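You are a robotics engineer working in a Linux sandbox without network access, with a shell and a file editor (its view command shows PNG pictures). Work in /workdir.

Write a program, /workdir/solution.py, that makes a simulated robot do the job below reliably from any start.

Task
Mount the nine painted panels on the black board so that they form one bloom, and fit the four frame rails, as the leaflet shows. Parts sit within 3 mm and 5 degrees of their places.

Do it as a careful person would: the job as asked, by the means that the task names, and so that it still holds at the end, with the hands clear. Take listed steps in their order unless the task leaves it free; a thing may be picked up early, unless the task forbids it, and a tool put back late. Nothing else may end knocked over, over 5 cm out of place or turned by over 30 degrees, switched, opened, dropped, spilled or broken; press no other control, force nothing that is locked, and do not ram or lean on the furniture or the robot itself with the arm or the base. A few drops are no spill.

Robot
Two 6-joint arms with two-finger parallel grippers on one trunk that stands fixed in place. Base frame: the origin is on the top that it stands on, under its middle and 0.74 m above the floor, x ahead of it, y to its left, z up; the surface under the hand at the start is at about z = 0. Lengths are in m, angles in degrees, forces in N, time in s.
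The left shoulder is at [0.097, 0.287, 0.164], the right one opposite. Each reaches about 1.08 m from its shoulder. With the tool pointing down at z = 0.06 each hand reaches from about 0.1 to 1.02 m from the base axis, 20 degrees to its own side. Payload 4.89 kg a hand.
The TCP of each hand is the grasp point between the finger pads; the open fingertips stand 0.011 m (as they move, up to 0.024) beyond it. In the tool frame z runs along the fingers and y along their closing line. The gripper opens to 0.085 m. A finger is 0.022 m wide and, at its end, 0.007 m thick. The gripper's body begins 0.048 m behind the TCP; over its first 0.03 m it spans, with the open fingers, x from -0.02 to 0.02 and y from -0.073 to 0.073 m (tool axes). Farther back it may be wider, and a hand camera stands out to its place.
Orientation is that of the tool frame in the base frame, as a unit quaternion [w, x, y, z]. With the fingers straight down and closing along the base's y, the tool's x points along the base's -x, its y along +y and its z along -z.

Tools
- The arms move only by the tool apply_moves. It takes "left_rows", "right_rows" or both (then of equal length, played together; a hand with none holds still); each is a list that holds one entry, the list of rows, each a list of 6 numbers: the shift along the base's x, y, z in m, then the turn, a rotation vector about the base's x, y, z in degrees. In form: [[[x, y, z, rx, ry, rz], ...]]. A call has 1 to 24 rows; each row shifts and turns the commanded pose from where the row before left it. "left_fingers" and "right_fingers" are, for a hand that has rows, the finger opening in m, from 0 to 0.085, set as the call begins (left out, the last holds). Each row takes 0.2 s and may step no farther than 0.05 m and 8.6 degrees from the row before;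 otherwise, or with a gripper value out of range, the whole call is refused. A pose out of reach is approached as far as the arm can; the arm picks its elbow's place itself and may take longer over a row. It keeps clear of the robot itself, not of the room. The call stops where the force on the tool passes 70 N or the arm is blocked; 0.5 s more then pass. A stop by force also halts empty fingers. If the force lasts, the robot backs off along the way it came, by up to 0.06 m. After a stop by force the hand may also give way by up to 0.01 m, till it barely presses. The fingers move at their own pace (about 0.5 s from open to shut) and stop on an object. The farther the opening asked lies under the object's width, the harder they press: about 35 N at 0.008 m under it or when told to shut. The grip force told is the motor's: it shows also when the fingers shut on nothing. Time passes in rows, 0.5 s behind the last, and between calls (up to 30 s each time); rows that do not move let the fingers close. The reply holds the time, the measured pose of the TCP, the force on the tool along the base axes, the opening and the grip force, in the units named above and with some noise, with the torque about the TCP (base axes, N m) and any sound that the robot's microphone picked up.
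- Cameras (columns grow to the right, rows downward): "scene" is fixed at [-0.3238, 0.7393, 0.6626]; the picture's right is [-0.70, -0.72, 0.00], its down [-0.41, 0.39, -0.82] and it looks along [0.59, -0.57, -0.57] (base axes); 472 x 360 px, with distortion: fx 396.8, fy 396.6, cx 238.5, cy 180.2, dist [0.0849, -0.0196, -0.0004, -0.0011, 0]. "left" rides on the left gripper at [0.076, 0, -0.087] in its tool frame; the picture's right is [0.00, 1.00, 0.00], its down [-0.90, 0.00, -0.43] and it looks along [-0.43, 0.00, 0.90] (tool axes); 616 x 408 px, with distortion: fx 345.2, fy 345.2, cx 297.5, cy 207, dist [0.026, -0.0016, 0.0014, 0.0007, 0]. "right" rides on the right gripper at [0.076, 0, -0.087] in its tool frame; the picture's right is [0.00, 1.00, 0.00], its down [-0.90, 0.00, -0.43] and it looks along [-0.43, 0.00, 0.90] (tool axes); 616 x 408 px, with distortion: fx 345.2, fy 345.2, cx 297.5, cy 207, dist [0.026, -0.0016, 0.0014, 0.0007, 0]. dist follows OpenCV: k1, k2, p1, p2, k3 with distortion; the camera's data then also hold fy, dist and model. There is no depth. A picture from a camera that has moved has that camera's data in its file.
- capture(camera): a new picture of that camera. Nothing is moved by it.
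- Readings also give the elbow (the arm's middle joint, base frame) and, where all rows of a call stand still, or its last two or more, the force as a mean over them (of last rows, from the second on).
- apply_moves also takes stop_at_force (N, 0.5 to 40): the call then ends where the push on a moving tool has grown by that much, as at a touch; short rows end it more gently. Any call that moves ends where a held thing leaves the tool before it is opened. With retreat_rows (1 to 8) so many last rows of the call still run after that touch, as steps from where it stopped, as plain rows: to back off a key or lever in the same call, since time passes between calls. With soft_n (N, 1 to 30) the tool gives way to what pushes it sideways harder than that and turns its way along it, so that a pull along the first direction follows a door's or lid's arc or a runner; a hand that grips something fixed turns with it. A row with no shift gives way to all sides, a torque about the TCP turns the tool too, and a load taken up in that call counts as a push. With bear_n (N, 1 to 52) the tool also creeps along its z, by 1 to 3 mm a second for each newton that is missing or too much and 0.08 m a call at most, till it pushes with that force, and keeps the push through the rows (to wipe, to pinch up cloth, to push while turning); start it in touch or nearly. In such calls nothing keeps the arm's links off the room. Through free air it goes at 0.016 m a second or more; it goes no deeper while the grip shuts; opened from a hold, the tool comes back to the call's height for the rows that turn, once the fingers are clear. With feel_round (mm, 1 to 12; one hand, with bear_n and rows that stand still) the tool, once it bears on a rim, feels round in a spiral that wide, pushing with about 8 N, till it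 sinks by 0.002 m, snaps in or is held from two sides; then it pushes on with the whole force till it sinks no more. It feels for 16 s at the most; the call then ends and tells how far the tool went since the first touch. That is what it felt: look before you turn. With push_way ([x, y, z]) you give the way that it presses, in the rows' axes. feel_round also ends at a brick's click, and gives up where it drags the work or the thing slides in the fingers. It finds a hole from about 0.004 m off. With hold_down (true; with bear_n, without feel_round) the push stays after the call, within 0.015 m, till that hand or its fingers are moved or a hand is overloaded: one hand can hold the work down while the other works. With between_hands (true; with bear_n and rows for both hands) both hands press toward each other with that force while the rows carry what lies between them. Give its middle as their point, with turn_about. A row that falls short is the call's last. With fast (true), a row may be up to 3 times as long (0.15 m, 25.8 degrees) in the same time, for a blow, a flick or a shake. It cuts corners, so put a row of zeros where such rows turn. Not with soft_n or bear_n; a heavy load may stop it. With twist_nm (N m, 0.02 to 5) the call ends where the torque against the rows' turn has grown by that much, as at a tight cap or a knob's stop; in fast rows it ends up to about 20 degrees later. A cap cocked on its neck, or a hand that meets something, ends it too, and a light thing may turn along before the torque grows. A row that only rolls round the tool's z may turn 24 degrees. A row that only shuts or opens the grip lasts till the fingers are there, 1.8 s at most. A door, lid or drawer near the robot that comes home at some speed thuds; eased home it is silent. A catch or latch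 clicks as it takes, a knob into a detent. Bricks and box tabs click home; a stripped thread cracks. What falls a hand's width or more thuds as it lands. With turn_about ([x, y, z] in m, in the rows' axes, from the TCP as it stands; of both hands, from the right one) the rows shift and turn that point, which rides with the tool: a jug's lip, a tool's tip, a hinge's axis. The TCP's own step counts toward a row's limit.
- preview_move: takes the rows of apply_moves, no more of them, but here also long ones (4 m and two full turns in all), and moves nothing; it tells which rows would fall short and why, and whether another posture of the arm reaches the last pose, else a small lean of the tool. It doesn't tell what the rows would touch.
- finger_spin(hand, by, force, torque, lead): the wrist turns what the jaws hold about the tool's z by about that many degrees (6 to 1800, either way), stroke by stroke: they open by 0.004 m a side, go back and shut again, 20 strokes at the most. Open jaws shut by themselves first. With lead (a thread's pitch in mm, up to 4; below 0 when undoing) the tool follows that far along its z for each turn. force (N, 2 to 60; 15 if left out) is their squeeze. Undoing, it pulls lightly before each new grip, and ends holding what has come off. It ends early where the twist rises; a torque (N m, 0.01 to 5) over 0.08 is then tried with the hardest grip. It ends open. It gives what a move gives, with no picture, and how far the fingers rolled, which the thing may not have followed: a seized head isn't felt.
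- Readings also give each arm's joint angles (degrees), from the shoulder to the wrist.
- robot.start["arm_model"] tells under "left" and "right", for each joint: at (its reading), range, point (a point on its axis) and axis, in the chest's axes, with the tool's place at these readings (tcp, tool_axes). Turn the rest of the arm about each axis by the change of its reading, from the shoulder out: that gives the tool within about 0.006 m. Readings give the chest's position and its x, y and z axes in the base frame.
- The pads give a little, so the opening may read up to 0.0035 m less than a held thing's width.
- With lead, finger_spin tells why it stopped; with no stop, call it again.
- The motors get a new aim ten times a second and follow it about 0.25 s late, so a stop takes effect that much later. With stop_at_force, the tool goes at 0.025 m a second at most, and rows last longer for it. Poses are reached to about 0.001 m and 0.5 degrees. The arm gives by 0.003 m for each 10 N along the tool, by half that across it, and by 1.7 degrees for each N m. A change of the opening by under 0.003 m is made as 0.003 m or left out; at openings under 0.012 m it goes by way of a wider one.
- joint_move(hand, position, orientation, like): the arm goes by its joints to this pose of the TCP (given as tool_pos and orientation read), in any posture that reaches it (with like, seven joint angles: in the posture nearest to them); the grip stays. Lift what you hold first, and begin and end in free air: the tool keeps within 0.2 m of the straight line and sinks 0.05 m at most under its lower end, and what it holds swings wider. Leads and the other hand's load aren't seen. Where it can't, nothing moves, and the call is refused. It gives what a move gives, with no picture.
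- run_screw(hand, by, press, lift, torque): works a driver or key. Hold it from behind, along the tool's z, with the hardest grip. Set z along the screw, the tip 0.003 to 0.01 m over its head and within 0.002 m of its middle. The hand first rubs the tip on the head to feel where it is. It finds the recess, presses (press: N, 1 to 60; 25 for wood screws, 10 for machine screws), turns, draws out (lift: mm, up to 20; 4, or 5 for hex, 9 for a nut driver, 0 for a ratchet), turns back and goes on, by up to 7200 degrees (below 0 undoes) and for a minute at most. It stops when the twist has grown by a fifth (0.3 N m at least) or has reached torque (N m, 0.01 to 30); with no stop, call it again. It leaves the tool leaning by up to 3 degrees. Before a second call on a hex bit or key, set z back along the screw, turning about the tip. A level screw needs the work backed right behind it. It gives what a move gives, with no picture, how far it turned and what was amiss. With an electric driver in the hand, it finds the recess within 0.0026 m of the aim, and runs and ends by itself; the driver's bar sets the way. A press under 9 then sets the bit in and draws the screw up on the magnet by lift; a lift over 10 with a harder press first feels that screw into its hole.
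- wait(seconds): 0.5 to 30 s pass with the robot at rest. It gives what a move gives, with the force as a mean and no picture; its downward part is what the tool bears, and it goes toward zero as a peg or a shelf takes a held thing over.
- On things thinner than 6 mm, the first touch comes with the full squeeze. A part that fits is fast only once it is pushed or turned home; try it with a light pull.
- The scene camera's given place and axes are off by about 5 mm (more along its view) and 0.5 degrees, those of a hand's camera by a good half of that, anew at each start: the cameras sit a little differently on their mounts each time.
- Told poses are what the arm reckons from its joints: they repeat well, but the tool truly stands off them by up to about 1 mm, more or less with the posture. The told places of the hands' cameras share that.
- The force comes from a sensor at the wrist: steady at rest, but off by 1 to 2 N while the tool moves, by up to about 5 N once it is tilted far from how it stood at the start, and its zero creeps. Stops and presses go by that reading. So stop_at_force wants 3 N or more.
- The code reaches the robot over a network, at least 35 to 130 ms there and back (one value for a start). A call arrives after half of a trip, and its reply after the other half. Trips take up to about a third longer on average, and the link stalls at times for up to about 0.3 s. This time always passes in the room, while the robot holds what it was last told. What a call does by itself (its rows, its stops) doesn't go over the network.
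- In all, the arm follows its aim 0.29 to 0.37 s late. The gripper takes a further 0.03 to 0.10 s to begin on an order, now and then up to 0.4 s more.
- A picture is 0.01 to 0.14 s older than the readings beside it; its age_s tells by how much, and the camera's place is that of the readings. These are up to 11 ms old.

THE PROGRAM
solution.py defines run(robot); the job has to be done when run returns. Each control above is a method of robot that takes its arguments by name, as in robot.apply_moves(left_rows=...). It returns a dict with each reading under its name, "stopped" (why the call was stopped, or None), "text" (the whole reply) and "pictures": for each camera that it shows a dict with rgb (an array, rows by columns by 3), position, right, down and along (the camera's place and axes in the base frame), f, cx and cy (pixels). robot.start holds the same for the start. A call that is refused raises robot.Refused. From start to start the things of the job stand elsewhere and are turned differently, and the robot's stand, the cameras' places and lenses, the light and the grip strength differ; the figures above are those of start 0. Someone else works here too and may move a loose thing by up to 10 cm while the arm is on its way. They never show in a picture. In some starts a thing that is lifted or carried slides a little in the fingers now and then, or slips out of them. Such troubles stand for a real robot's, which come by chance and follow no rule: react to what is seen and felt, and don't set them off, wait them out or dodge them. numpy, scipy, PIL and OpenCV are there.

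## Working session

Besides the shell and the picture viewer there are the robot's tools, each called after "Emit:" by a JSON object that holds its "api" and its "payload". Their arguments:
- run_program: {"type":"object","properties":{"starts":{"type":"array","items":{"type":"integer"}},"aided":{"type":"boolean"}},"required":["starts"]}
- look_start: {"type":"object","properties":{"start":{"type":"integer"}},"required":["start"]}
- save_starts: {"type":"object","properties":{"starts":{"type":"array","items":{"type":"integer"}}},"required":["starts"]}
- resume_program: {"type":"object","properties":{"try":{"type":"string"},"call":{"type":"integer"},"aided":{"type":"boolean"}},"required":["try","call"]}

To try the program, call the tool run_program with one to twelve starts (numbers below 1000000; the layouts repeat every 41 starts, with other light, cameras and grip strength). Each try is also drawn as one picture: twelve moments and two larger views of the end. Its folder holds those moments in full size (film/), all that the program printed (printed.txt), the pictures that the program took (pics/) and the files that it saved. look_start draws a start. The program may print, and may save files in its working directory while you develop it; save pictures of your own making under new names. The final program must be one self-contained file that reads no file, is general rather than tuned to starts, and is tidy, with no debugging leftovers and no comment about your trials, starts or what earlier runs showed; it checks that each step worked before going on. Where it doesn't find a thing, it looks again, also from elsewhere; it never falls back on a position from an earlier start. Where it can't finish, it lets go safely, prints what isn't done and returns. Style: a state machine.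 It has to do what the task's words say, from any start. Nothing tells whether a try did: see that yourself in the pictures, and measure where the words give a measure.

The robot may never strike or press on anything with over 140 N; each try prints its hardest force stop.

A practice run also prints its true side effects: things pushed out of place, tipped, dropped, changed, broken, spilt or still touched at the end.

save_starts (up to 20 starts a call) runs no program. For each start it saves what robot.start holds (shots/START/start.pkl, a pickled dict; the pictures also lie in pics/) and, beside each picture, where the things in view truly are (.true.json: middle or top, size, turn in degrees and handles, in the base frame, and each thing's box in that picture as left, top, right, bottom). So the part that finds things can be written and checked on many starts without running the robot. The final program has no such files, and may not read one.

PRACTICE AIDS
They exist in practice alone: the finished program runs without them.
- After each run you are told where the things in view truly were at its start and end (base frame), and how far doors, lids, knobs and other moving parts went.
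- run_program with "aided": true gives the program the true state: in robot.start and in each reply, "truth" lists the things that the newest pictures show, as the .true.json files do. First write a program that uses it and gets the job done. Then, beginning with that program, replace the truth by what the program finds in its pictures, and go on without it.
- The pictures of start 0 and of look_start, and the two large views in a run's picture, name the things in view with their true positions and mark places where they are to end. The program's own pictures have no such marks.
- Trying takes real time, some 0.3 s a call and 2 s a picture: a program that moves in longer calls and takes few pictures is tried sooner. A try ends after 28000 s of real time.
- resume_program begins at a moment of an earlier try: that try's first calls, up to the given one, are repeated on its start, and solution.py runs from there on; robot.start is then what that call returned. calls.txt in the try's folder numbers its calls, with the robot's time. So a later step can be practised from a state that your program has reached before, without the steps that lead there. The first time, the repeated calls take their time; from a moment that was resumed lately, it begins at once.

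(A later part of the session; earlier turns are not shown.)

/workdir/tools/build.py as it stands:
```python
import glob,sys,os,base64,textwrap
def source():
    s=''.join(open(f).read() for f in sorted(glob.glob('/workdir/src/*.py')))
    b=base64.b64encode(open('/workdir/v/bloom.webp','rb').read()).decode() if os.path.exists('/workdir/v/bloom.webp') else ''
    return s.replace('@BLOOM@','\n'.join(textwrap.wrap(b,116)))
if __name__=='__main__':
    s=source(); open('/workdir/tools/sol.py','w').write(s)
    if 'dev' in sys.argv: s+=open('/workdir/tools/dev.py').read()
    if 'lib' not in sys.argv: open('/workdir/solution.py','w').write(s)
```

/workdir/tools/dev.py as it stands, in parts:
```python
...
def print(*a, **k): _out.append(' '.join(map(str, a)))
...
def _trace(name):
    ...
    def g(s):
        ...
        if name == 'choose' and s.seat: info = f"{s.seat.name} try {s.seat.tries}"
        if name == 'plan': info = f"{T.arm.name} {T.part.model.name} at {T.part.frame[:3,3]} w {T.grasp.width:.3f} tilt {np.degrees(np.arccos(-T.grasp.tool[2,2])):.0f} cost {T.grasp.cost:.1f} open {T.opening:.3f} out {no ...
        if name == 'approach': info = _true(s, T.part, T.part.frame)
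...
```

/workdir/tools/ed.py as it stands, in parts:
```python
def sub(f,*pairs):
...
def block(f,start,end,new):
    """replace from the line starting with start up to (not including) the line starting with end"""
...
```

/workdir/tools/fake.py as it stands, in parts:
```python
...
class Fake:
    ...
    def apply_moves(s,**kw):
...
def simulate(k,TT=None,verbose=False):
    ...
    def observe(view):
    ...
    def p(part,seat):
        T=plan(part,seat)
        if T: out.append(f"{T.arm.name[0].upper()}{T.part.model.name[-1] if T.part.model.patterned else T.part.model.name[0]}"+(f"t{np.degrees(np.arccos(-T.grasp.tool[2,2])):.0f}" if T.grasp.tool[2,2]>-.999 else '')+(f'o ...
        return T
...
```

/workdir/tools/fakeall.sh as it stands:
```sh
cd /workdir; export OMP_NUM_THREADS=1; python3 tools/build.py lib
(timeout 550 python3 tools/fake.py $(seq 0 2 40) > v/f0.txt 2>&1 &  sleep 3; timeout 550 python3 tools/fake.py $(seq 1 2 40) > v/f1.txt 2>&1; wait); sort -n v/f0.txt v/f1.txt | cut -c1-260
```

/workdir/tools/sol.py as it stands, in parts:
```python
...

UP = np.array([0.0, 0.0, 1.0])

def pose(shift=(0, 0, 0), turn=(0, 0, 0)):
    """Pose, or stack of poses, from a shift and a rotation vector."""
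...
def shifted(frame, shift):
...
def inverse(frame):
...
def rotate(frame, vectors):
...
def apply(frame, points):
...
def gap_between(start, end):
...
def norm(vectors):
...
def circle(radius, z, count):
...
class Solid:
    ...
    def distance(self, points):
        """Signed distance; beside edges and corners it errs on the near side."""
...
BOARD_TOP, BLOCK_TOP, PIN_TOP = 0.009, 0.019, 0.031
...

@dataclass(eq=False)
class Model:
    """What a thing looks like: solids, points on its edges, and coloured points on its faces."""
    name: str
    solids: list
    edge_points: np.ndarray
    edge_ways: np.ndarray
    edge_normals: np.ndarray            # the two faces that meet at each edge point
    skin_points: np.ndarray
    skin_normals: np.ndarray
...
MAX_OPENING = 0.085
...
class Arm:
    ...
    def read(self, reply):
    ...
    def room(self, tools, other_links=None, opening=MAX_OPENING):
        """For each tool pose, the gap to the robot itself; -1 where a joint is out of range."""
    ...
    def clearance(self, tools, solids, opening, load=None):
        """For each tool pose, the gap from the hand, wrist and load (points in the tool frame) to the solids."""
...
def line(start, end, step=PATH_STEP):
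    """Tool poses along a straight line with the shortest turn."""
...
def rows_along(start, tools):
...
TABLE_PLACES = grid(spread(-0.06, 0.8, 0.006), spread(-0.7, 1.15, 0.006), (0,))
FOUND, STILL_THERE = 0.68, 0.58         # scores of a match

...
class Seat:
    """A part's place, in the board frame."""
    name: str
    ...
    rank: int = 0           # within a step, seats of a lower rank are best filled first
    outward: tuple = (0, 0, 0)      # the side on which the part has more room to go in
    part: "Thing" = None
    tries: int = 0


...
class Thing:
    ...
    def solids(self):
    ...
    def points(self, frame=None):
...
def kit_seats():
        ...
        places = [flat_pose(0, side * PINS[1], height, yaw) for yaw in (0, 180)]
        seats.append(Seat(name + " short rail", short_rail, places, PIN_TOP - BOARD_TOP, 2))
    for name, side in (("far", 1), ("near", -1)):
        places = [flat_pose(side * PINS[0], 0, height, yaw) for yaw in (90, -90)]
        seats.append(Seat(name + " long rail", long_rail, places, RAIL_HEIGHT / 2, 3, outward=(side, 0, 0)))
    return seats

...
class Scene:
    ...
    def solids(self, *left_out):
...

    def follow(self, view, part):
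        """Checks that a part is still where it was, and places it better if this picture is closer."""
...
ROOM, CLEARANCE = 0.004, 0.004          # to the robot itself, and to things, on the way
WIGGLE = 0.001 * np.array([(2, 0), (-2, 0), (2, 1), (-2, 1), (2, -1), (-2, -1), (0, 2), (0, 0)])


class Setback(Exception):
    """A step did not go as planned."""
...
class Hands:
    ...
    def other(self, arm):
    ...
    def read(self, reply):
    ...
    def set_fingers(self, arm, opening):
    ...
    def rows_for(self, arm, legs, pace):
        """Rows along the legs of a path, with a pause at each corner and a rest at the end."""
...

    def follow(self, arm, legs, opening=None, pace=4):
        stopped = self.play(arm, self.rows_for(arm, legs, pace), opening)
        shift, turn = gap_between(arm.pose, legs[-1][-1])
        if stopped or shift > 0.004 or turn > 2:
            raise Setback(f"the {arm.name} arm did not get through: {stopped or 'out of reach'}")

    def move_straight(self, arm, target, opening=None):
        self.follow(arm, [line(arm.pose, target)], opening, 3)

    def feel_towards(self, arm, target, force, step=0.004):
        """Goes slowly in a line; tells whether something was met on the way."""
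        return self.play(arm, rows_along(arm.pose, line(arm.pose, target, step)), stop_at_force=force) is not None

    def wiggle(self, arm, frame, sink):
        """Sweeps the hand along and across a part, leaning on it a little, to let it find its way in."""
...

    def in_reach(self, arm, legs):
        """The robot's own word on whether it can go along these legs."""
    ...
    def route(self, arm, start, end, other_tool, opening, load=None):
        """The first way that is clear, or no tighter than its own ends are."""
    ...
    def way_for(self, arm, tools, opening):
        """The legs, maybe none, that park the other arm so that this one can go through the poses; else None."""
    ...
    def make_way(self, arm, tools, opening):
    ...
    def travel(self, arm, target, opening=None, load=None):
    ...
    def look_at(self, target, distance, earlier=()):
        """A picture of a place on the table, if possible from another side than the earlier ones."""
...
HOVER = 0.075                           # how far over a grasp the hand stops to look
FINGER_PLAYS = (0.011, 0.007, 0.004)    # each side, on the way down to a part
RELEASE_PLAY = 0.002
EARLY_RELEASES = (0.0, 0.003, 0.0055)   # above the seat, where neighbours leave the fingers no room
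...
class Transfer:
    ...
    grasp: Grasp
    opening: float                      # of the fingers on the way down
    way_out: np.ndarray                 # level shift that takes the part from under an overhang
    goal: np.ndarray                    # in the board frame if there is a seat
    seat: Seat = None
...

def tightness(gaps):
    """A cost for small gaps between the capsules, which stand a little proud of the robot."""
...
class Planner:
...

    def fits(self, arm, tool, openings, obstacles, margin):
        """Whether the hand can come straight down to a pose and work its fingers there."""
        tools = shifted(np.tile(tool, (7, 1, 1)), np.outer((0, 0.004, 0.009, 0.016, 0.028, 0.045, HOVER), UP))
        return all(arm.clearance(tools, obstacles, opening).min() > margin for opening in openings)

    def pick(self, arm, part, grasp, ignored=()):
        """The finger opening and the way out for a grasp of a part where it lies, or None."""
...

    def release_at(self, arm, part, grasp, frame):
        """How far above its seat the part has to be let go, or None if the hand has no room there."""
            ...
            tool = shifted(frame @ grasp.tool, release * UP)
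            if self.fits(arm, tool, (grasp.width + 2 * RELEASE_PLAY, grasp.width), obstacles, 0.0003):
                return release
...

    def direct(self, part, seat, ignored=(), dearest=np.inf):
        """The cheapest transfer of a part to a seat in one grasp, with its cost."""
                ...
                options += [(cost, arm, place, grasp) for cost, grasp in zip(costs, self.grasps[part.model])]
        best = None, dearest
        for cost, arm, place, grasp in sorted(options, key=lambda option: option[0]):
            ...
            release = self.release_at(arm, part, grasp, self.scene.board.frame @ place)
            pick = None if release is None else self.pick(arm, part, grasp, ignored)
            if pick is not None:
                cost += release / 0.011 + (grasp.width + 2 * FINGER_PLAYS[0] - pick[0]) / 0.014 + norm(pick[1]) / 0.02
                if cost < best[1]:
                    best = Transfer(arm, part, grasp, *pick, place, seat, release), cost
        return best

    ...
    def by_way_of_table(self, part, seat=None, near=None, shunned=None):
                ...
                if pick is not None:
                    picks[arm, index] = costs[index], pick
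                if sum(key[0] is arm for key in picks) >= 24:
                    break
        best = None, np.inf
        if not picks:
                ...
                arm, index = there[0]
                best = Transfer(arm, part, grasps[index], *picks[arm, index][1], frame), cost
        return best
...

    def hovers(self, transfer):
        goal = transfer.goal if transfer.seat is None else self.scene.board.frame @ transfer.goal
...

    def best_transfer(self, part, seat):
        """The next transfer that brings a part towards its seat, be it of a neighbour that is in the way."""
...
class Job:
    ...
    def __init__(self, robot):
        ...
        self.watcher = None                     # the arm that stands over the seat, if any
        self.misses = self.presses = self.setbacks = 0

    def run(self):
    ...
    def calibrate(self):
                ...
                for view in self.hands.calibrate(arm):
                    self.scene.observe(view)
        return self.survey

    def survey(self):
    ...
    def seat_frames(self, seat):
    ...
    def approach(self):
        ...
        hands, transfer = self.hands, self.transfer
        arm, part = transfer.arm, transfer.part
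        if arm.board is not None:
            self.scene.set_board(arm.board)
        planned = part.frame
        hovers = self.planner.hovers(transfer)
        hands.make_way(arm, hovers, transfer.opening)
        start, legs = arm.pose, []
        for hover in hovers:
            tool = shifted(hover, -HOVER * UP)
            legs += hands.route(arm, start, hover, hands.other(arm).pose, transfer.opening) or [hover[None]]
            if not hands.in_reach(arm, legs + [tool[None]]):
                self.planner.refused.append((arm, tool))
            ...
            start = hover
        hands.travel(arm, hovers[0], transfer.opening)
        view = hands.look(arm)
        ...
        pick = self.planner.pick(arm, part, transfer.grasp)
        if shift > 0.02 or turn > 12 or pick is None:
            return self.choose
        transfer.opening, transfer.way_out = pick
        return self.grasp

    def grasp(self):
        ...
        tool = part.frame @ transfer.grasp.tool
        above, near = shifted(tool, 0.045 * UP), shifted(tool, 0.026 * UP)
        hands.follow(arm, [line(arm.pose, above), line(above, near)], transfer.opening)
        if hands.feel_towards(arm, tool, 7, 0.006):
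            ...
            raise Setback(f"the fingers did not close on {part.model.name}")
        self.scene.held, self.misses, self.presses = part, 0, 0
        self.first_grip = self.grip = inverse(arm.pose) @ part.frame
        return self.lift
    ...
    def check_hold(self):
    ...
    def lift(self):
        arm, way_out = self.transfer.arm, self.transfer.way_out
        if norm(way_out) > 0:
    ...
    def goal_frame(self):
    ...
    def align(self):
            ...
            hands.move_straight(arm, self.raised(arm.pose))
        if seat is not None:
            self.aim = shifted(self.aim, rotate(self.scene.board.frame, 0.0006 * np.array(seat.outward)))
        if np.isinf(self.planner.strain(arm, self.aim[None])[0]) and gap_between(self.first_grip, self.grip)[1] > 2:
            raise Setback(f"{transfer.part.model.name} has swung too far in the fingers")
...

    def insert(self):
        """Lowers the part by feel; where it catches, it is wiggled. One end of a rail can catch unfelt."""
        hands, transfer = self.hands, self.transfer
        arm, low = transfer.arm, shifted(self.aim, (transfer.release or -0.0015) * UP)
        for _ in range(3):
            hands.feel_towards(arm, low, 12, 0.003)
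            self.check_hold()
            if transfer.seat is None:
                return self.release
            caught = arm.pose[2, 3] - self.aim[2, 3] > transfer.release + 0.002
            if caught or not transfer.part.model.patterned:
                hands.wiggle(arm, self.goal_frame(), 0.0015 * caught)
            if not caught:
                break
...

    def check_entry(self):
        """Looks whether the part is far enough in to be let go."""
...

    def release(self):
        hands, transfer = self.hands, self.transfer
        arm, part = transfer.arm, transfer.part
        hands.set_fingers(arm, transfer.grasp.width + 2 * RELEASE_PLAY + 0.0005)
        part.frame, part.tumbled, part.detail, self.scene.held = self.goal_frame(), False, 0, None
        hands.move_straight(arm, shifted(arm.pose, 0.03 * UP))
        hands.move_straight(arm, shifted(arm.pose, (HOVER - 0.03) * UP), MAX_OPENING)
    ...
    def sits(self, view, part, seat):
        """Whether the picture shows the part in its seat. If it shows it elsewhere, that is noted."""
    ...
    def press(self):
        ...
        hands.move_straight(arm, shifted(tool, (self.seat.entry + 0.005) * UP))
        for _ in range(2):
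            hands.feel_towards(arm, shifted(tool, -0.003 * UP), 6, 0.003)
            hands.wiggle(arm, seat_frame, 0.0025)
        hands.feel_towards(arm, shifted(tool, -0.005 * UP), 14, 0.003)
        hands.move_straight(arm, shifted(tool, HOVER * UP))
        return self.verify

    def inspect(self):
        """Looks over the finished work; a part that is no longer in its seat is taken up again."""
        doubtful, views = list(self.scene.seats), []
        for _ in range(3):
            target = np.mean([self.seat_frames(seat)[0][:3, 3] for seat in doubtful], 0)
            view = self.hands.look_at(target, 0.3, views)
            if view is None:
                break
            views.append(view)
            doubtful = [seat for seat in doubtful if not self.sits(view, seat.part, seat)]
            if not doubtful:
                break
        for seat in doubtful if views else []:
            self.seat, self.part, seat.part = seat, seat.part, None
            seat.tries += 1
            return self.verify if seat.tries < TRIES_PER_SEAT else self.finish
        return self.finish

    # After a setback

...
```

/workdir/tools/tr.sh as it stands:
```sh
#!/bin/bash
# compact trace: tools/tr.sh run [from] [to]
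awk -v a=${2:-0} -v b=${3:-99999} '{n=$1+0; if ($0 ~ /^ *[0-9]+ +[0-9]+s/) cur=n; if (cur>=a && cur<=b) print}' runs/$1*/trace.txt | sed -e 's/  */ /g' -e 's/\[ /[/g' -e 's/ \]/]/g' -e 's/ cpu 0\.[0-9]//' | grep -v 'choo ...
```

```bash
cd /workdir; tools/tr.sh 015_start15 | sed -n '18,36p;66,82p'
```

```text
 101 197s check_entry>release slid [-0.1 0. 0.3] [0. -2. 0.] rel 0.0 | off [0. -0.5 -0.9] [-0.2 -2. -0.2] max 0.7 -0.3 err [-0.1 0.4 -0.9] -0.1 tilt 2.0/1
 106 203s verify>choose panel 7 err [-0.7 0.5 -0.3] 0.2 tilt 0.3/0 | off [-0.6 -0.4 -0.3] [-0.1 -0.3 0.1] max 0.8 -0.2
 108 203s cpu 2.4 plan>approach left panel 3 at [0.169 0.392 0.009] w 0.043 tilt 50 cost 6.6 open 0.065 out 0.035 rel 0.0 SEAT
 108 213s approach>choose err [-0.7 -0.2 -0.1] 0.9 tilt 0.0/0
 114 213s cpu 2.8 plan>approach right panel 2 at [0.181 0.307 0.009] w 0.058 tilt 10 cost 1.0 open 0.080 out 0.000 rel 0.0 RELAY [0.41 0.32 0.009]
 114 237s approach>grasp err [-0.9 0.5 -0.4] -0.2 tilt 0.0/0
 122 243s grasp>lift w 0.0580 F [-0.2 0.2 0.5]
 128 255s align>insert slid [-0.1 -0.3 0.7] [-0.1 0.3 0.5] rel 0.0 err [0.6 0.2 -1.2] 0.5 tilt 0.4/0
 132 257s insert>release dz -0.8 calls 1 F [0. -0.8 1.2]
 136 262s cpu 2.2 plan>approach left panel 3 at [0.17 0.393 0.009] w 0.043 tilt 50 cost 6.6 open 0.065 out 0.035 rel 0.0 SEAT
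 136 281s approach>choose err [-0.6 0.1 -0.2] 0.7 tilt 0.0/0
 144 281s plan>approach left panel 9 at [0.259 0.533 0.009] w 0.033 tilt 10 cost 1.0 open 0.055 out 0.000 rel 0.0 SEAT
 144 286s approach>grasp err [0.3 -0.5 -0.2] 0.4 tilt 0.0/0
 149 291s grasp>lift w 0.0333 F [-0.6 -0.4 0.4]
 155 304s align>insert slid [-0.9 0.7 3.2] [0.1 -0.1 -0.1] rel 0.0 err [-0.5 -0.1 -0.8] -0.0 tilt 0.4/1
 159 306s insert>check_entry dz -0.8 calls 1 F [-0.8 -0.3 1.7]
 160 307s check_entry>release slid [-0.2 -0. 0.2] [0. -0.3 -0.] rel 0.0 | off [0.3 0. -1.] [0.7 -0. -0.1] max 0.4 -0.7 err [-0.6 0.9 -1.] 0.0 tilt 0.7/0
 165 313s verify>choose panel 9 err [-0.8 0.3 -0.4] -0.1 tilt 0.3/0 | off [0.1 -0.5 -0.4] [0.2 0.2 -0.1] max 0.6 -0.2
 167 313s plan>approach left panel 2 at [0.41 0.32 0.009] w 0.043 tilt 0 cost 0.0 open 0.065 out 0.000 rel 0.0 SEAT
 264 459s grasp>lift w 0.0580 F [-0.5 -0.1 1.]
 269 470s align>insert slid [-0.1 0.2 0.4] [0.1 0.3 -0.] rel 0.0055 err [0.6 0.2 -1.1] 0.2 tilt 0.5/0
 273 471s insert>check_entry dz 6.1 calls 1 F [-0.3 -0.3 1.]
 274 472s check_entry>release slid [0.1 -0. 0.1] [0.1 -0.9 -0.] rel 0.0055 | off [0.2 0.1 6.2] [-0. -1. 0.1] max 0.4 6.7 err [-0.3 0. -0.8] 0.2 tilt 1.0/1
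 279 478s verify>choose panel 5 err [-0.9 -0.5 -0.3] 0.3 tilt 0.5/0 | off [-0.4 -0.4 -0.3] [-0.2 -0.4 0.2] max 0.7 0.0
plan: no way to take panel 3 to its seat
 281 478s recover>let_go 
 281 478s let_go>choose 
 281 478s choose>seek panel 3 try 6
 281 483s seek>choose missing 
plan: no way to take panel 3 to its seat
 284 483s recover>let_go 
 284 483s let_go>choose 
 284 483s choose>finish panel 3 try 9
 284 488s finish>None 
Not done: panel 3, left short rail, right short rail, far long rail, near long rail
```

```bash
cd /workdir; tools/tr.sh 015_start4 300 420 | cut -c1-150; python3 tools/calls.py 015_start4 332 345 | cut -c1-250; cat tools/probe.py
```

```text
 303 500s align>insert slid [-0.5 -0.5 0.3] [0. -0.2 0.2] rel 0.003 err [0.5 -0.3 -1.] 0.2 tilt 0.3/0
 307 508s insert>check_entry dz 3.1 calls 2 F [-0.7 0.1 -0.7]
 309 510s check_entry>release slid [0. -0.1 -0.2] [0.1 0.1 0.1] rel 0.003 | off [0.1 -0.2 3.3] [-0.2 0.1 -0.2] max 0.7 3.5 err [0.2 -0.4 -0.7] -0.3 ti
 314 521s verify>choose left short rail err [0.1 0. -0.3] -0.1 tilt 0.2/0 | off [0. -0.7 -0.3] [-0.3 -0.1 179.9] max 0.9 0.1
 319 521s plan>approach right long rail at [0.381 -0.2 0.011] w 0.018 tilt 0 cost 1.4 open 0.040 out 0.000 rel 0.0055 SEAT
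 319 527s approach>grasp err [-0.4 0.1 -0.3] 0.2 tilt 0.0/0
 324 533s grasp>lift w 0.0179 F [-0.5 0.5 0.1]
 329 544s align>insert slid [-0.2 -0.5 0.2] [-0. -0.2 -0.1] rel 0.0055 err [-0.3 -0.1 0.1] -0.5 tilt 0.2/0
 333 564s insert>check_entry dz 7.6 calls 6 F [0.6 -2.6 26.3]
 339 566s check_entry>release slid [-0.4 -0.2 0.6] [-0. 1. 0.2] rel 0.0055 | off [0.9 -0. 6.6] [1.5 -0.1 -0.] max 1.0 9.6 err [-0.1 -1.3 0.6] -0.1 til
release: the right arm did not get through: out of reach
 343 570s recover>let_go 
 343 572s let_go>choose 
 344 572s choose>seek far long rail try 1
 344 575s cpu 1.6 seek>choose missing 
plan: no way to take long rail to its seat
 347 575s recover>let_go 
 347 575s let_go>choose 
 347 575s choose>seek near long rail try 0
 347 608s cpu 1.4 seek>choose missing 
plan: no way to take long rail to its seat
 350 608s recover>let_go 
 350 608s let_go>choose 
 350 608s choose>seek far long rail try 4
 350 640s cpu 1.4 seek>choose missing 
plan: no way to take long rail to its seat
 353 640s recover>let_go 
 353 640s let_go>choose 
 353 640s choose>seek near long rail try 3
 353 672s cpu 1.4 seek>choose missing 
plan: no way to take long rail to its seat
 356 672s recover>let_go 
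 356 672s let_go>choose 
 356 672s choose>seek far long rail try 7
 356 705s cpu 1.3 seek>choose missing 
 359 705s choose>verify far long rail try 8
long rail doesn't sit in its seat
 359 719s verify>press far long rail err [-0.5 0.7 -1.] -0.1 tilt 1.3/3 | off [0.4 2. 5.] [1.2 0.4 -0.] max 2.3 7.4
 366 741s press>verify 
long rail doesn't sit in its seat
 374 755s verify>press far long rail err [0.1 0.9 -1.2] -0.3 tilt 2.7/3 | off [1.1 2.2 4.8] [1.1 -2.5 -0.3] max 3.2 7.3
 381 777s press>verify 
 389 781s verify>choose far long rail err [0.2 -0.7 -0.5] -0.2 tilt 0.2/0 | off [0.2 0.6 -0.5] [-0. 0.2 -0.1] max 0.8 -0.4
 392 781s cpu 1.4 plan>approach right long rail at [0.304 -0.342 0.011] w 0.018 tilt 20 cost 4.0 open 0.040 out 0.006 rel 0.003 SEAT
 392 789s approach>grasp err [-0.2 -0.5 -0.] -0.1 tilt 0.0/0
 397 794s grasp>lift w 0.0179 F [-1.2 0.2 0.6]
 404 808s align>insert slid [-0.2 -0.6 0.6] [-0.1 -0.9 0.3] rel 0.003 err [0. -0.4 -0.9] -0.2 tilt 1.1/0
 408 816s insert>check_entry dz 3.0 calls 2 F [-0.3 -0.5 -1.2]
 410 817s check_entry>release slid [-0.1 -0.2 -0.1] [-0.1 0.2 0.2] rel 0.003 | off [-0.2 0.9 3.1] [-0.1 0.3 0.1] max 1.0 3.4 err [-0.2 -0.2 -0.9] 0.0 
 415 828s verify>choose near long rail err [-0.1 -0.4 -0.6] 0.2 tilt 0.2/0 | off [-0.2 0.8 -0.6] [-0. -0.2 0.2] max 1.0 -0.5
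 420 828s choose>inspect near long rail try 7
 420 850s cpu 2.7 inspect>verify 
332 542.4 right 3 [ 2.4  0.7  0.5  0.2  0.  -0.6] {} -> [431.4  74.6  97.4] [-0.002, 0.71, 0.705, -0.002] F [-0.9, 0.1, -1.3] T [-0.01, -0.11, 0.03] w 0.0179 38.6  []
333 543.7 right 3 [ -0.5  -0.4 -29.2   0.1   0.    0.3] {} -> [430.9  74.4  68.9] [-0.002, 0.71, 0.705, -0.002] F [-0.4, 0.5, -0.6] T [-0.05, -0.04, 0.03] w 0.0179 39.1  []
334 546.0 right 8 [ -0.   -0.2 -22.2   0.1   0.    0.3] {'stop_at_force': 12} -> [430.9  73.9  49.4] [0.002, 0.708, 0.706, -0.004] F [-2.0, -0.6, 6.5] T [-0.37, -0.07, -0.04] w 0.0179 38.2  []
335 551.5 right 24 [-0.  -0.  -1.5  0.   0.   0. ] {} -> [431.7  74.3  49.2] [0.002, 0.708, 0.706, -0.003] F [-0.8, -0.1, 8.8] T [-0.33, -0.07, -0.06] w 0.0179 39.1  []
336 552.5 right 1 [-0.8 -0.1 -2.5  0.5  0.3  0. ] {'stop_at_force': 12} -> [431.6  74.1  49. ] [-0.002, 0.707, 0.707, 0.001] F [0.6, -0.9, 15.1] T [-0.36, -0.14, -0.16] w 0.0179 38.8  []
337 558.0 right 24 [-0.  -0.  -1.5  0.   0.   0. ] {} -> [431.6  74.2  48.9] [-0.005, 0.707, 0.707, 0.001] F [0.0, -1.4, 17.8] T [-0.22, -0.14, 0.01] w 0.0179 38.8  []
338 558.9 right 1 [-0.7 -0.  -2.2 -0.4  0.  -0.2] {'stop_at_force': 12} -> [431.4  74.2  48.9] [-0.005, 0.707, 0.707, 0.002] F [2.1, -1.5, 21.6] T [-0.1, -0.12, 0.05] w 0.0179 38.8  []
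339 564.4 right 24 [-0.  -0.  -1.5  0.   0.   0. ] {} -> [431.3  74.4  48.8] [-0.005, 0.707, 0.707, 0.002] F [0.6, -2.6, 26.3] T [-0.1, -0.1, 0.02] w 0.0179 39.2  []
340 wait 
341 capture 
342 568.6 right 4 [0. 0. 0. 0. 0. 0.] {'right_fingers': 0.0225} -> [430.8  74.6  49.2] [-0.005, 0.707, 0.707, 0.002] F [-0.7, 0.1, -0.1] T [-0.03, -0.08, 0.03] w 0.0228 0.0  []
343 570.0 right 3 [ 0.  0. 30.  0.  0.  0.] {} -> [428.7  73.5  66.8] [-0.007, 0.707, 0.707, -0.002] F [-0.6, 0.1, -1.0] T [-0.05, -0.05, 0.02] w 0.0228 0.0  []
344 571.5 right 4 [ 0.   0.  38.2  0.   0.   0. ] {} -> [428.5  73.8 105.5] [-0.007, 0.707, 0.707, -0.002] F [-0.6, 0.1, -0.5] T [-0.04, -0.07, 0.02] w 0.0228 0.0  []
345 574.1 right 9 [  1.5 -75.2  53.3  25.1  -0.6  -0.1] {'right_fingers': 0.085} -> [429.8  -2.4 158.5] [-0.154, 0.692, 0.688, 0.156] F [-1.2, 0.4, 0.3] T [-0.09, -0.11, -0.07] w 0.0851 0.0  []

import pickle
class P:
    def __init__(s,robot):
        s.r=robot; s.a={h:Arm(h,robot.start) for h in('left','right')}; s.log=[]; s.last=robot.start
    def play(s,h,tools,fingers=None,rest=0,**kw):
        a=s.a[h]; rows=rows_along(a.aim,tools)+[[0.]*6]*rest
        for i in range(0,len(rows),24):
            k={h+'_rows':[rows[i:i+24]]}
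            if fingers is not None: k[h+'_fingers']=fingers
            s.last=s.r.apply_moves(**k,**kw); a.read(s.last)
            if s.last['stopped']: break
        a.aim=tools[-1].copy(); d,t=gap_between(a.aim,a.pose)
        if s.last['stopped'] and 'changed by as much' in s.last['stopped']: a.aim[2,3]=a.pose[2,3]
        elif d>.002 or t>1: print('SHORT',h,d,t,s.last['stopped'],s.last['text'][-200:]); a.aim=a.pose.copy()
        return s.last
    def go(s,h,T,fingers=None,rest=2): return s.play(h,s.a[h].leg(s.a[h].aim,T),fingers,rest)
    def snap(s,h,name=''):
        r=s.r.capture(camera=h); pic=dict(r['pictures'][h]); pic['rgb']=np.array(pic['rgb'])
        s.log.append(dict(name=name,cam=h,pic=pic,truth=r.get('truth'),opening=s.a[h].opening,tool=s.a[h].pose,mount=s.a[h].mount,other=s.a['left' if h=='right' else 'right'].pose)); return r
    def eye(s,target,dist,pitch,yaw):
        T=pose(turn=(0,0,yaw))@pose(turn=(0,25.5-pitch,0))@POINTING_DOWN; C=T@CAMERA_MOUNT
        return shifted(T,np.array(target)-dist*C[:3,2]-C[:3,3])
    def look(s,h,target,dist,pitch,yaw,name='',fingers=None):
        T=s.eye(target,dist,pitch,yaw); a=s.a[h]; o=s.a['left' if h=='right' else 'right']
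        path=a.leg(a.aim,T)
        if a.room(path,o.solve(o.pose[None])[1][0]).min()<.005 or a.clearance(path,s.solids,.085).min()<.02: print('skip',name,yaw); return
        s.go(h,T,fingers); return s.snap(h,name)
    def save(s): pickle.dump(s.log,open('log.pkl','wb'))
def T(x,y,z,yaw=0): return flat_pose(x,y,z,yaw)@POINTING_DOWN
def show(tag,r,h): print(tag,r['time'],r[h+'_tool_pos'],r[h+'_orientation'],r[h+'_contact_force'],r[h+'_ft_torque'],r[h+'_width'],(r['stopped'] or '')[:70])
```

```bash
cd /workdir; cp solution.py /tmp/solution_dev_keep.py; cat > solution.py <<'EOF'
import numpy as np
def show(tag,r,h='right'): print(tag,r['time'],r[h+'_tool_pos'],r[h+'_orientation'],r[h+'_contact_force'],r[h+'_ft_torque'],r[h+'_width'],(r['stopped'] or '')[:120])
def run(robot):
    show('start',robot.start)
    for dy in (.0015,-.003,.0015):
        r=robot.apply_moves(right_rows=[[[0,dy/3,0,0,0,0]]*3+[[0]*6]*2],bear_n=5,push_way=[0,0,-1]); show('bear',r)
    print(r['text'][:100], '...', r['text'][-300:])
    r=robot.apply_moves(right_rows=[[[0]*6]*3],bear_n=8,push_way=[0,0,-1],feel_round=2); show('round',r)
    print(r['text'][:300], '...', r['text'][-300:])
    r=robot.wait(seconds=1); show('wait',r)
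    r=robot.apply_moves(right_rows=[[[0]*6]*4],right_fingers=.0225); show('open',r)
    r=robot.apply_moves(right_rows=[[[0,0,.01,0,0,0]]*3+[[0]*6]*2]); show('up',r)
EOF
```

```text
(no output)
```

Emit:
{"api": "resume_program", "payload": {"try": "015_start4", "call": 334, "aided": true}}

```text
start 4: the program ran to its end; ended at 562 s after 7 calls; force stops 0; side effects: none; picture: runs/016_start4/film.png
truly, at the start (base frame, m): painted panel middle [0.474, 0.188, 0.009], turned -70.0 degrees; painted panel middle [0.41, 0.284, 0.009], turned -73.0 degrees; painted panel middle [0.362, 0.481, 0.009], turned 157.0 degrees; painted panel middle [0.174, 0.004, 0.009], turned 66.0 degrees; painted panel middle [0.269, 0.251, 0.009], turned -123.0 degrees; painted panel middle [0.529, 0.386, 0.009], turned 10.0 degrees; painted panel middle [0.153, 0.11, 0.009], turned -139.0 degrees; painted panel middle [0.173, 0.24, 0.009], turned 129.0 degrees; painted panel middle [0.293, 0.347, 0.009], turned -52.0 degrees; short frame rail middle [0.344, -0.146, 0.011], turned 173.0 degrees; long frame rail middle [0.382, -0.2, 0.011], turned -3.0 degrees; short frame rail middle [0.307, -0.278, 0.011], turned -2.0 degrees; long frame rail middle [0.304, -0.342, 0.011], turned -170.0 degrees; framing leaflet middle [0.617, 0.064, 0.133], turned -90.0 degrees; poured clock face middle [0.337, -0.43, 0.034], turned -70.0 degrees; back board middle [0.332, 0.03, 0.016], turned -90.0 degrees
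truly, at the end (base frame, m): painted panel middle [0.386, 0.095, 0.018], turned -91.0 degrees; painted panel middle [0.387, 0.034, 0.018], turned -89.0 degrees; painted panel middle [0.387, -0.031, 0.018], turned -90.0 degrees; painted panel middle [0.326, 0.095, 0.018], turned -90.0 degrees; painted panel middle [0.326, 0.034, 0.018], turned -90.0 degrees; painted panel middle [0.327, -0.03, 0.018], turned -90.0 degrees; painted panel middle [0.27, 0.094, 0.018], turned -90.0 degrees; painted panel middle [0.271, 0.034, 0.018], turned -90.0 degrees; painted panel middle [0.271, -0.031, 0.018], turned -90.0 degrees; short frame rail middle [0.331, -0.076, 0.02], turned -180.0 degrees; long frame rail middle [0.43, 0.029, 0.02], turned -90.0 degrees; short frame rail middle [0.331, 0.134, 0.02], turned 0.0 degrees; long frame rail middle [0.304, -0.342, 0.011], turned -170.0 degrees; back board middle [0.331, 0.029, 0.016], turned -90.0 degrees; framing leaflet middle [0.617, 0.064, 0.133], turned -90.0 degrees
start 546.0 [0.4309, 0.0742, 0.0493] [0.002, 0.708, 0.707, -0.004] [-2.0, -0.6, 6.5] [-0.37, -0.07, -0.04] 0.0179 
bear 547.7 [0.4309, 0.0747, 0.0493] [0.002, 0.707, 0.707, -0.004] [-0.5, -2.4, 3.1] [-0.3, -0.06, 0.0] 0.0179 
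bear 549.4 [0.4309, 0.0741, 0.0493] [0.002, 0.707, 0.707, -0.004] [-0.3, 3.7, 4.0] [-0.4, -0.06, -0.02] 0.0179 
bear 551.2 [0.431, 0.0742, 0.0493] [0.001, 0.707, 0.707, -0.004] [-1.7, 0.4, 4.7] [-0.37, -0.06, -0.03] 0.0179 
time: 551.2
left_tool_pos: [0.3494, 0.445, 0.379]
left_orientation: [0.0, -0.282, 0.959, -0.004]
lef ... ht_grasp_force: 38.5
right_joint angles: [40.6, 28.2, 0.0, 100.8, 128.5, 90.2, 130.7]
right_elbow: [0.2081, -0.2839, 0.539]
right joints allow a turn about the tool's z of: [40.0, -300.0]
chest position: [0.0001, -0.0001, 0.1641]
chest axes: [[1.0, 0.0, 0.0001], [0.0, 1.0, 0.0], [-0.0001, 0.0, 1.0]]
round 556.8 [0.4311, 0.073, 0.041] [0.003, 0.707, 0.707, -0.009] [-1.1, 0.9, 1.0] [-0.1, -0.12, 0.04] 0.0179 stopped in row 3 (right hand): it sank and bears again, or is held from two sides; the commanded pose is now the measure
time: 556.8
left_tool_pos: [0.3494, 0.445, 0.379]
left_orientation: [0.0, -0.282, 0.959, -0.004]
left_contact_force: [0.0, 0.0, 0.0]
left_mean force: [-0.12, -0.19, 0.08]
left_ft_torque: [0.02, -0.01, -0.02]
left_width: 0.0849
left_grasp_force: 0.1
left_joint angles: [-32.8, -31.6, 0.0, 107.5, 75.8, ... ]
the right tool went since the first touch: [0.0, -0.0011, -0.0083]
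chest position: [0.0001, -0.0001, 0.1641]
chest axes: [[1.0, 0.0, 0.0], [0.0, 1.0, 0.0], [0.0, 0.0, 1.0]]
stopped in row 3 (right hand): it sank and bears again, or is held from two sides; the commanded pose is now the measured one
wait 558.4 [0.4313, 0.073, 0.041] [0.003, 0.708, 0.706, -0.008] [-1.1, 0.6, 0.3] [-0.12, -0.13, 0.02] 0.0179 
open 560.1 [0.4317, 0.0731, 0.0414] [0.003, 0.708, 0.706, -0.008] [1.8, 0.2, 0.5] [-0.1, -0.09, 0.02] 0.0228 
up 561.8 [0.4313, 0.0729, 0.071] [0.003, 0.708, 0.706, -0.008] [-0.2, 0.3, -0.3] [-0.06, -0.01, 0.01] 0.0228
```

```bash
cd /workdir; cat > /tmp/e.py <<'EOF'
import sys; sys.path.insert(0,'/workdir/tools')
from ed import *
sub('f_','''WIGGLE = 0.001 * np.array([(2, 0), (-2, 0), (2, 1), (-2, 1), (2, -1), (-2, -1), (0, 2), (0, 0)])
''','')
block('f_','    def follow(self','    def move_straight','''    def follow(self, arm, legs, opening=None, pace=4):
        """Goes along the legs. An arm that has been leaning on something ends a little off, and goes on."""
        stopped = self.play(arm, self.rows_for(arm, legs, pace), opening)
        shift, turn = gap_between(arm.pose, legs[-1][-1])
        if not stopped and (shift > 0.0015 or turn > 1) and shift < 0.02 and turn < 6:
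            stopped = self.play(arm, self.rows_for(arm, [legs[-1][-1:]], pace))
            shift, turn = gap_between(arm.pose, legs[-1][-1])
        if stopped or shift > 0.004 or turn > 2:
            raise Setback(f"the {arm.name} arm did not get through: {stopped or 'out of reach'}")

''')
block('f_','    def wiggle(','    def in_reach','''    def feel_round(self, arm):
        """Leans lightly on a part and feels round till it sinks into its seat."""
        self.play(arm, [[0.0] * 6] * 3, bear_n=8, push_way=[0, 0, -1], feel_round=3)

''')
sub('e_','''seats.append(Seat(name + " short rail", short_rail, places, PIN_TOP - BOARD_TOP, 2))''',
'''seats.append(Seat(name + " short rail", short_rail, places, PIN_TOP - BOARD_TOP, 2, outward=side * Y_AXIS))''',
'''RAIL_HEIGHT / 2, 3, outward=(side, 0, 0)))''','''RAIL_HEIGHT / 2, 3, outward=side * X_AXIS))''',
'''    outward: tuple = (0, 0, 0)      # the side on which the part has more room to go in
''','''    outward: np.ndarray = None      # for a rail: the side on which it leaves the other rails most room
''')
sub('a_','UP = np.array([0.0, 0.0, 1.0])','X_AXIS, Y_AXIS, UP = np.eye(3)')
sub('g_','''FINGER_PLAYS = (0.011, 0.007, 0.004)    # each side, on the way down to a part
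''','''# On the way down to a part: the play between it and each finger, the fingers' gap to other things, and the cost.
FINGER_PLAYS = ((0.011, 0.0018, 0), (0.007, 0.0018, 0.6), (0.004, 0.0018, 1), (0.002, 0.0003, 12))
''',
'''    def fits(self, arm, tool, openings, obstacles, margin):
        """Whether the hand can come straight down to a pose and work its fingers there."""
        tools = shifted(np.tile(tool, (7, 1, 1)), np.outer((0, 0.004, 0.009, 0.016, 0.028, 0.045, HOVER), UP))
''','''    def fits(self, arm, tool, way, openings, obstacles, margin):
        """Whether the hand can come down this way to a pose and work its fingers there."""
        tools = shifted(np.tile(tool, (7, 1, 1)), np.outer((0, 0.004, 0.009, 0.016, 0.028, 0.045, HOVER), way))
''',
'''self.fits(arm, tool, (grasp.width + 2 * RELEASE_PLAY''','''self.fits(arm, tool, UP, (grasp.width + 2 * RELEASE_PLAY''',
'''def tightness(gaps):''','''def way_back(tool):
    """The way back along the fingers, for each metre that it rises."""
    return tool[:3, 2] / tool[2, 2]


def tightness(gaps):''',
'''                cost += release / 0.011 + (grasp.width + 2 * FINGER_PLAYS[0] - pick[0]) / 0.014 + norm(pick[1]) / 0.02
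                if cost < best[1]:
                    best = Transfer(arm, part, grasp, *pick, place, seat, release), cost
''','''                cost += release / 0.011 + pick.cost
                if cost < best[1]:
                    best = Transfer(arm, part, grasp, pick, place, seat, release), cost
''',
'''picks[arm, index] = costs[index], pick''','''picks[arm, index] = costs[index] + pick.cost, pick''',
'''grasps[index], *picks[arm, index][1], frame)''','''grasps[index], picks[arm, index][1], frame)''',
'''    opening: float                      # of the fingers on the way down
    way_out: np.ndarray                 # level shift that takes the part from under an overhang
    goal''','''    pick: Pick
    goal''',
'''@dataclass(eq=False)
class Transfer:''','''@dataclass(eq=False)
class Pick:
    opening: float                      # of the fingers on the way down
    way_out: np.ndarray                 # level shift that takes the part from under an overhang
    cost: float


@dataclass(eq=False)
class Transfer:''')
block('g_','    def pick(','    def release_at','''    def pick(self, arm, part, grasp):
        """How a part can be taken with this grasp where it lies, or None."""
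        tool, obstacles = part.frame @ grasp.tool, self.scene.obstacles(part)
        for play, margin, cost in FINGER_PLAYS:
            opening = min(grasp.width + 2 * play, MAX_OPENING)
            if self.fits(arm, tool, way_back(tool), (opening, grasp.width), obstacles, margin):
                way_out = self.way_out(arm, part, grasp, obstacles, margin)
                return None if way_out is None else Pick(opening, way_out, cost + norm(way_out) / 0.02)
        return None

    def way_out(self, arm, part, grasp, obstacles, margin):
        """The shortest level shift after which the part can be lifted, or None."""
        tool, overhangs = part.frame @ grasp.tool, self.scene.clock.solids()[:1] + self.scene.bases
        column = np.vstack([part.points() + rise * UP for rise in np.arange(0.005, HOVER, 0.007)])
        load = apply(inverse(grasp.tool), part.model.edge_points)
        for length in (0, 0.006, 0.012, 0.018, 0.025, 0.035, 0.05, 0.07, 0.1):
            for shift in circle(length, 0, 24 if length else 1):
                if any(solid.distance(column + shift).min() < 0.003 for solid in overhangs):
                    continue
                if not self.fits(arm, shifted(tool, shift), UP, (grasp.width,), obstacles, margin):
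                    continue
                start, end = shifted(tool, 0.002 * UP), shifted(tool, shift + 0.002 * UP)
                tools = np.concatenate([line(start, end, 0.004), line(end, shifted(end, 0.03 * UP), 0.005)])
                if not length or (arm.clearance(tools, obstacles, grasp.width, load).min() > 0.0015
                                  and np.isfinite(tightness(arm.room(tools))).all()):
                    return shift
        return None

''')
sub('g_','def direct(self, part, seat, ignored=(), dearest=np.inf):','def direct(self, part, seat):','best = None, dearest','best = None, np.inf','self.pick(arm, part, grasp, ignored)','self.pick(arm, part, grasp)')
block('g_','    def hovers(','    def best_transfer','''    def stops(self, transfer):
        """The tool poses at which the part is taken and set down, and those at which the hand hovers before."""
        goal = transfer.goal if transfer.seat is None else self.scene.board.frame @ transfer.goal
        tools = np.array([transfer.part.frame, goal]) @ transfer.grasp.tool
        return tools, shifted(tools, HOVER * np.array([way_back(tools[0]), UP]))

    def plan(self, part, seat):
        """The best next transfer to which there is a clear way, or None."""
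        self.cut_off = []
        for _ in range(12):
            transfer = self.best_transfer(part, seat)
            if transfer is None:
                break
            tools, hovers = self.stops(transfer)
            if self.hands.way_for(transfer.arm, hovers, transfer.pick.opening) is not None:
                return transfer
            gets_to_part = self.hands.way_for(transfer.arm, hovers[:1], transfer.pick.opening) is not None
            self.cut_off.append((transfer.arm, tools[int(gets_to_part)]))
        return None

''')
sub('h_','''        hovers = self.planner.hovers(transfer)
        hands.make_way(arm, hovers, transfer.opening)
        start, legs = arm.pose, []
        for hover in hovers:
            tool = shifted(hover, -HOVER * UP)
            legs += hands.route(arm, start, hover, hands.other(arm).pose, transfer.opening) or [hover[None]]
''','''        tools, hovers = self.planner.stops(transfer)
        hands.make_way(arm, hovers, opening)
        start, legs = arm.pose, []
        for tool, hover in zip(tools, hovers):
            legs += hands.route(arm, start, hover, hands.other(arm).pose, opening) or [hover[None]]
''',
'''        arm, part = transfer.arm, transfer.part
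        if arm.board is not None:''','''        arm, part, opening = transfer.arm, transfer.part, transfer.pick.opening
        if arm.board is not None:''',
'hands.travel(arm, hovers[0], transfer.opening)','hands.travel(arm, hovers[0], opening)',
'''        if shift > 0.02 or turn > 12 or pick is None:
            return self.choose
        transfer.opening, transfer.way_out = pick
''','''        if shift > 0.02 or turn > 12 or pick is None or pick.cost > transfer.pick.cost + 6:
            return self.choose
        transfer.pick = pick
''',
'''shifted(tool, 0.045 * UP), shifted(tool, 0.026 * UP)
        hands.follow(arm, [line(arm.pose, above), line(above, near)], transfer.opening)''','''shifted(tool, 0.045 * way_back(tool)), shifted(tool, 0.026 * way_back(tool))
        hands.follow(arm, [line(arm.pose, above), line(above, near)], transfer.pick.opening)''',
'self.transfer.arm, self.transfer.way_out','self.transfer.arm, self.transfer.pick.way_out',
'''        self.scene.held, self.misses, self.presses = part, 0, 0
''','''        self.scene.held, self.misses, self.presses, self.checked = part, 0, 0, []
''',
'''        self.misses = self.presses = self.setbacks = 0
''','''        self.checked = []                       # the seats seen filled since a part was last touched
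        self.misses = self.presses = self.setbacks = 0
''',
'''        if seat is not None:
            self.aim = shifted(self.aim, rotate(self.scene.board.frame, 0.0006 * np.array(seat.outward)))
''','''        if seat is not None and seat.step == LAST_STEP:
            self.aim = shifted(self.aim, rotate(self.scene.board.frame, 0.0005 * seat.outward))
''',
'''        part.frame, part.tumbled, part.detail, self.scene.held = self.goal_frame(), False, 0, None
''','''        part.frame, part.tumbled, part.detail = self.goal_frame(), transfer.seat is not None, 0
        self.scene.held = None
''',
'''                self.scene.observe(view)
                return self.choose
            if not part.missing and len''','''                self.checked.append(seat)
                self.scene.observe(view)
                return self.choose
            if not part.missing and len''',
'''        for _ in range(2):
            hands.feel_towards(arm, shifted(tool, -0.003 * UP), 6, 0.003)
            hands.wiggle(arm, seat_frame, 0.0025)
        hands.feel_towards(arm, shifted(tool, -0.005 * UP), 14, 0.003)
        hands.move_straight(arm, shifted(tool, HOVER * UP))
''','''        hands.feel_towards(arm, shifted(tool, -0.003 * UP), 5, 0.003)
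        hands.feel_round(arm)
        hands.move_straight(arm, shifted(tool, HOVER * UP))
        self.checked = []
''')
block('h_','    def insert(self)','    def check_entry','''    def insert(self):
        """Lowers the part by feel. If it catches it is felt into its seat, as is a rail, whose end can catch unfelt."""
        hands, transfer = self.hands, self.transfer
        arm, seat = transfer.arm, transfer.seat
        hands.feel_towards(arm, shifted(self.aim, (transfer.release or -0.0015) * UP), 10, 0.003)
        self.check_hold()
        if seat is None:
            return self.release
        if seat.outward is not None or arm.pose[2, 3] - self.aim[2, 3] > transfer.release + 0.002:
            hands.feel_round(arm)
        return self.check_entry

''')
sub('h_','''        hands.set_fingers(arm, transfer.grasp.width + 2 * RELEASE_PLAY + 0.0005)
        part.frame''','''        if transfer.seat is not None and transfer.seat.outward is not None:
            push = rotate(self.scene.board.frame, 0.002 * transfer.seat.outward)
            hands.play(arm, rows_along(arm.pose, shifted(arm.pose, push)[None]))
        hands.set_fingers(arm, transfer.grasp.width + 2 * RELEASE_PLAY + 0.0005)
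        part.frame''',
'''    def release(self):
''','''    def release(self):
        """Lets the part go; a rail is first pushed outward against its pins, to leave the others room."""
''')
block('h_','    def inspect(self)','    # After a setback','''    def inspect(self):
        """Looks over the finished work, and closer at what seems amiss. The short rails sit if the long ones do."""
        doubtful = [seat for seat in self.scene.seats if seat not in self.checked and seat.step != LAST_STEP - 1]
        views = []
        while doubtful and len(views) < 2:
            target = np.mean([self.seat_frames(seat)[0][:3, 3] for seat in doubtful], 0)
            views.append(self.hands.look_at(target, 0.3, views))
            if views[-1] is None:
                return self.finish
            self.checked += [seat for seat in doubtful if self.sits(views[-1], seat.part, seat)]
            doubtful = [seat for seat in doubtful if seat not in self.checked]
        if not doubtful:
            return self.finish
        self.seat = doubtful[0]
        self.part, self.seat.part = self.seat.part, None
        return self.verify

''')
sub('e_','FOUND, STILL_THERE =','LAST_STEP = 3                           # the leaflet has panels, then short rails, then long rails\nFOUND, STILL_THERE =','RAIL_HEIGHT / 2, 3, outward','RAIL_HEIGHT / 2, LAST_STEP, outward')
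sub('tools/dev.py','T.opening','T.pick.opening','T.way_out','T.pick.way_out')
s=open('/workdir/tools/fake.py').read().replace('T.way_out','T.pick.way_out'); open('/workdir/tools/fake.py','w').write(s)
EOF
python3 /tmp/e.py; python3 tools/build.py dev; bash tools/fakeall.sh
```

```text
0 [0.282 0.08 ] 7s rows 1425 L3 L1t20 L9 L7 L4 L6t10 L8 L2t20 L5t30o12 Rs Rso18 Rl Rl []
1 [0.332 0.43 ] 12s rows 1483 L9t30~ L3 L7t10 L9t10 L1 L4 L6 L8t10 L2 L5 Lst10 Ls Ll Llt20o12 []
2 [ 0.332 -0.07 ] 9s rows 1460 R1 L7 L9 L3 L6 L4t20 L8 L2t50o18 L5t10 Rs Rst10 Rl Rlo6 []
3 [0.332 0.08 ] 7s rows 1570 L7 R9 L3t20 L1 L4 L6 L2 L8t10 L5 Rs Rs Rl Llo18 []
4 [0.332 0.03 ] 7s rows 1366 L7 L1 L9t10 L3 R4 L8t10 L2 L6 L5 Rs Rst10 Rl Rlt10o6 []
5 [0.332 0.03 ] 5s rows 1332 L1 L3 L9 L7 L4t10 L6 L2t40 L8 L5 Rs Rs Rl Ll []
6 [0.332 0.03 ] 6s rows 1588 L7t20 R1t20 L9 L3 L8 L2 R4 L6 L5 Rs Rs Rl Rl []
7 [0.332 0.03 ] 5s rows 1435 L1 L9 L3t10 L7 L8t10 L4 L6 L2t20 L5t10 Rs Rs Rl Ll []
8 [0.332 0.53 ] 10s rows 1401 L1 L7 L9t10 L3 L2t30 L6t20 L4 L8t10 L5 Ls Ls Ll Llo35 []
9 [0.332 0.03 ] 8s rows 1356 L7 L1 L9 L3 L4 L6t10 L2t40o18 L8 R5t10 Rs Rs Rl Rl []
10 [0.332 0.13 ] 8s rows 1639 L1 L9 L3 L7 R4 L8 L6t30 L2 L5 Ls Rs Ll Llo25 []
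11 [ 0.332 -0.07 ] 6s rows 1526 R9t20 L3 L7 L1t40o6 L4 R6 L2t10 L8 L5 Rs Rs Ll Rlt10 []
12 [ 0.332 -0.07 ] 5s rows 1394 L1 L7 R9 L3 L8 L2t10 L4 L6 L5t20 Ls Rs Rl Rl []
13 [0.332 0.13 ] 5s rows 1468 L9t10 L1 L7 L3t10 L4t20 L8 L6t20 L2 L5 Rs Lst10 Ll Rl []
14 [0.332 0.03 ] 5s rows 1410 L7t10 L1 L3 L9 L4 L6 L2t40o6 L8 L5 Rs Rst10 Rl Rl []
15 [0.332 0.08 ] 9s rows 1496 L1 L7 L3t50o35 L9t10 L4 L2t30 L8 L6 L5 Rs Ls Rl Rl []
16 [0.282 0.03 ] 6s rows 1397 L9t10 L1 L3 L7 L4t10 L8t20 L2t30o18 L6 L5 Rs Rs Ll Rlo18 []
17 [0.332 0.43 ] 7s rows 1497 L1 L7t10 L3 L9t10 L2 L6 L4 L8t10 L5t20~ L5 Ls Ls Ll Llt30 []
18 [ 0.332 -0.07 ] 5s rows 1422 L1 R9 L7 L3 L8 L2 L4t40 L6 L5t10 Rs Rst10 Ll Rl []
19 [ 0.332 -0.07 ] 6s rows 1687 L7 R1 R9 R3 R8t10 L4 L2 L6t10 L5 Rs Rs Ll Rlt20o18 []
20 [ 0.332 -0.07 ] 6s rows 1522 R3 L7 R9 L1 L4 L2t10 L8 L6t30 R5t20 Rs Rs Ll Rlt10 []
21 [ 0.332 -0.07 ] 6s rows 1541 L7 L3 L1t10 L9t10 L4 R6t20 L8 R2 R5t10 Ls Rs Rl Rlt10 []
22 [0.332 0.03 ] 5s rows 1375 L7 L1 L9t10 L3t30 L4 L8 L2 L6t10 L5 Rs Rs Rl Rl []
23 [ 0.332 -0.07 ] 5s rows 1424 L7 L9 L3 L1 R6 L8 L4 L2t20 L5 Rs Rs Rl Rl []
24 [ 0.332 -0.07 ] 23s rows 1662 L7 L1t10 R9 L3t10 L4 L2 R6 L8 L5 Rs Rst20o50 Ll Rlt10 []
25 [0.332 0.03 ] 6s rows 1362 L7 L1 L9 L3 L8 L6 L4 L2t10 R5t20 Rs Rs Rl Rl []
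26 [0.332 0.03 ] 5s rows 1381 L7t10 L1 L3 L9 L4 L6 L2t30 L8 L5t20 Rs Rst20 Rl Rl []
27 [ 0.332 -0.02 ] 5s rows 1559 R1 L9 L7 L3 L8 L2 L4t40 L6 L5 Rs Rs Ll Rlt10 []
28 [ 0.332 -0.07 ] 5s rows 1491 L1 L7 R3 L9t30 L8 L2 L4 L6 L5 Rs Rst10 Rlt10 Rl []
29 [0.282 0.13 ] 8s rows 1464 L7 L3 L1t10 L9 L8t40o12~ L8 L6t10 L4 L2 L5t30 Ls Ls Ll Rl []
30 [ 0.332 -0.07 ] 5s rows 1718 R7 L1 R3 L9 L8 L4t20 L2 R6 L5 Ls Rst10 Ll Rlo18 []
31 [ 0.332 -0.07 ] 6s rows 1636 R7 R1 L3 L9 L2 L4 R8 L6 R5t10 Rs Rst10 Ll Rlt10 []
32 [ 0.282 -0.02 ] 9s rows 1680 L1 L7 L3 L9 R6t20 L8 L4t10 L2t30 L5 Rs Ls Rlo25 Rlo25 []
33 [0.332 0.53 ] 4s rows 1471 L1 L7 L9t10 L3t10 L4 L6 L8t10 L2 L5 Lst10 Ls Ll Llt20 []
34 [ 0.332 -0.02 ] 6s rows 1603 L9 L3 L1t10 L7t40 L6 R4 L8 R2 L5 Rs Rs Rl Rl []
35 [ 0.332 -0.02 ] 5s rows 1438 L7 L1t40o12 L9 L3t10 R2t20o12 L4 L8 L6 L5 Rs Rs Rl Rl []
36 [0.332 0.03 ] 6s rows 1432 L1 L3 L9t10 L7 L4 L2 R8 L6t10 L5t20 Rs Rs Rl Ll []
37 [ 0.282 -0.07 ] 17s rows 1196 L1t20 L3 L7 L9 L4 R6 L8t40o12~ L8 L5 ['plan: no way to take panel 2 to its seat', 'plan: no way to take panel 2 to its seat', 'plan: no way to take panel 2 to its seat', 'Not done: panel 2, left short rail, right short rail, fa
38 [0.332 0.03 ] 5s rows 1298 L1t10 L7 L3t30 L9 L4 L2 L8 L6 L5 Rs Rs Rl Rl []
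39 [ 0.282 -0.02 ] 5s rows 1354 L1 L9 L7 L3t40o6 L4 L2t10 L6 L8 L5 Rs Rs Rl Rl []
40 [ 0.332 -0.07 ] 9s rows 1453 L7 R3 L9 L1t10 L8 L4 L6 L2 R5t20o6 Rs Rst10 Rlt10 Rlo35 []
```

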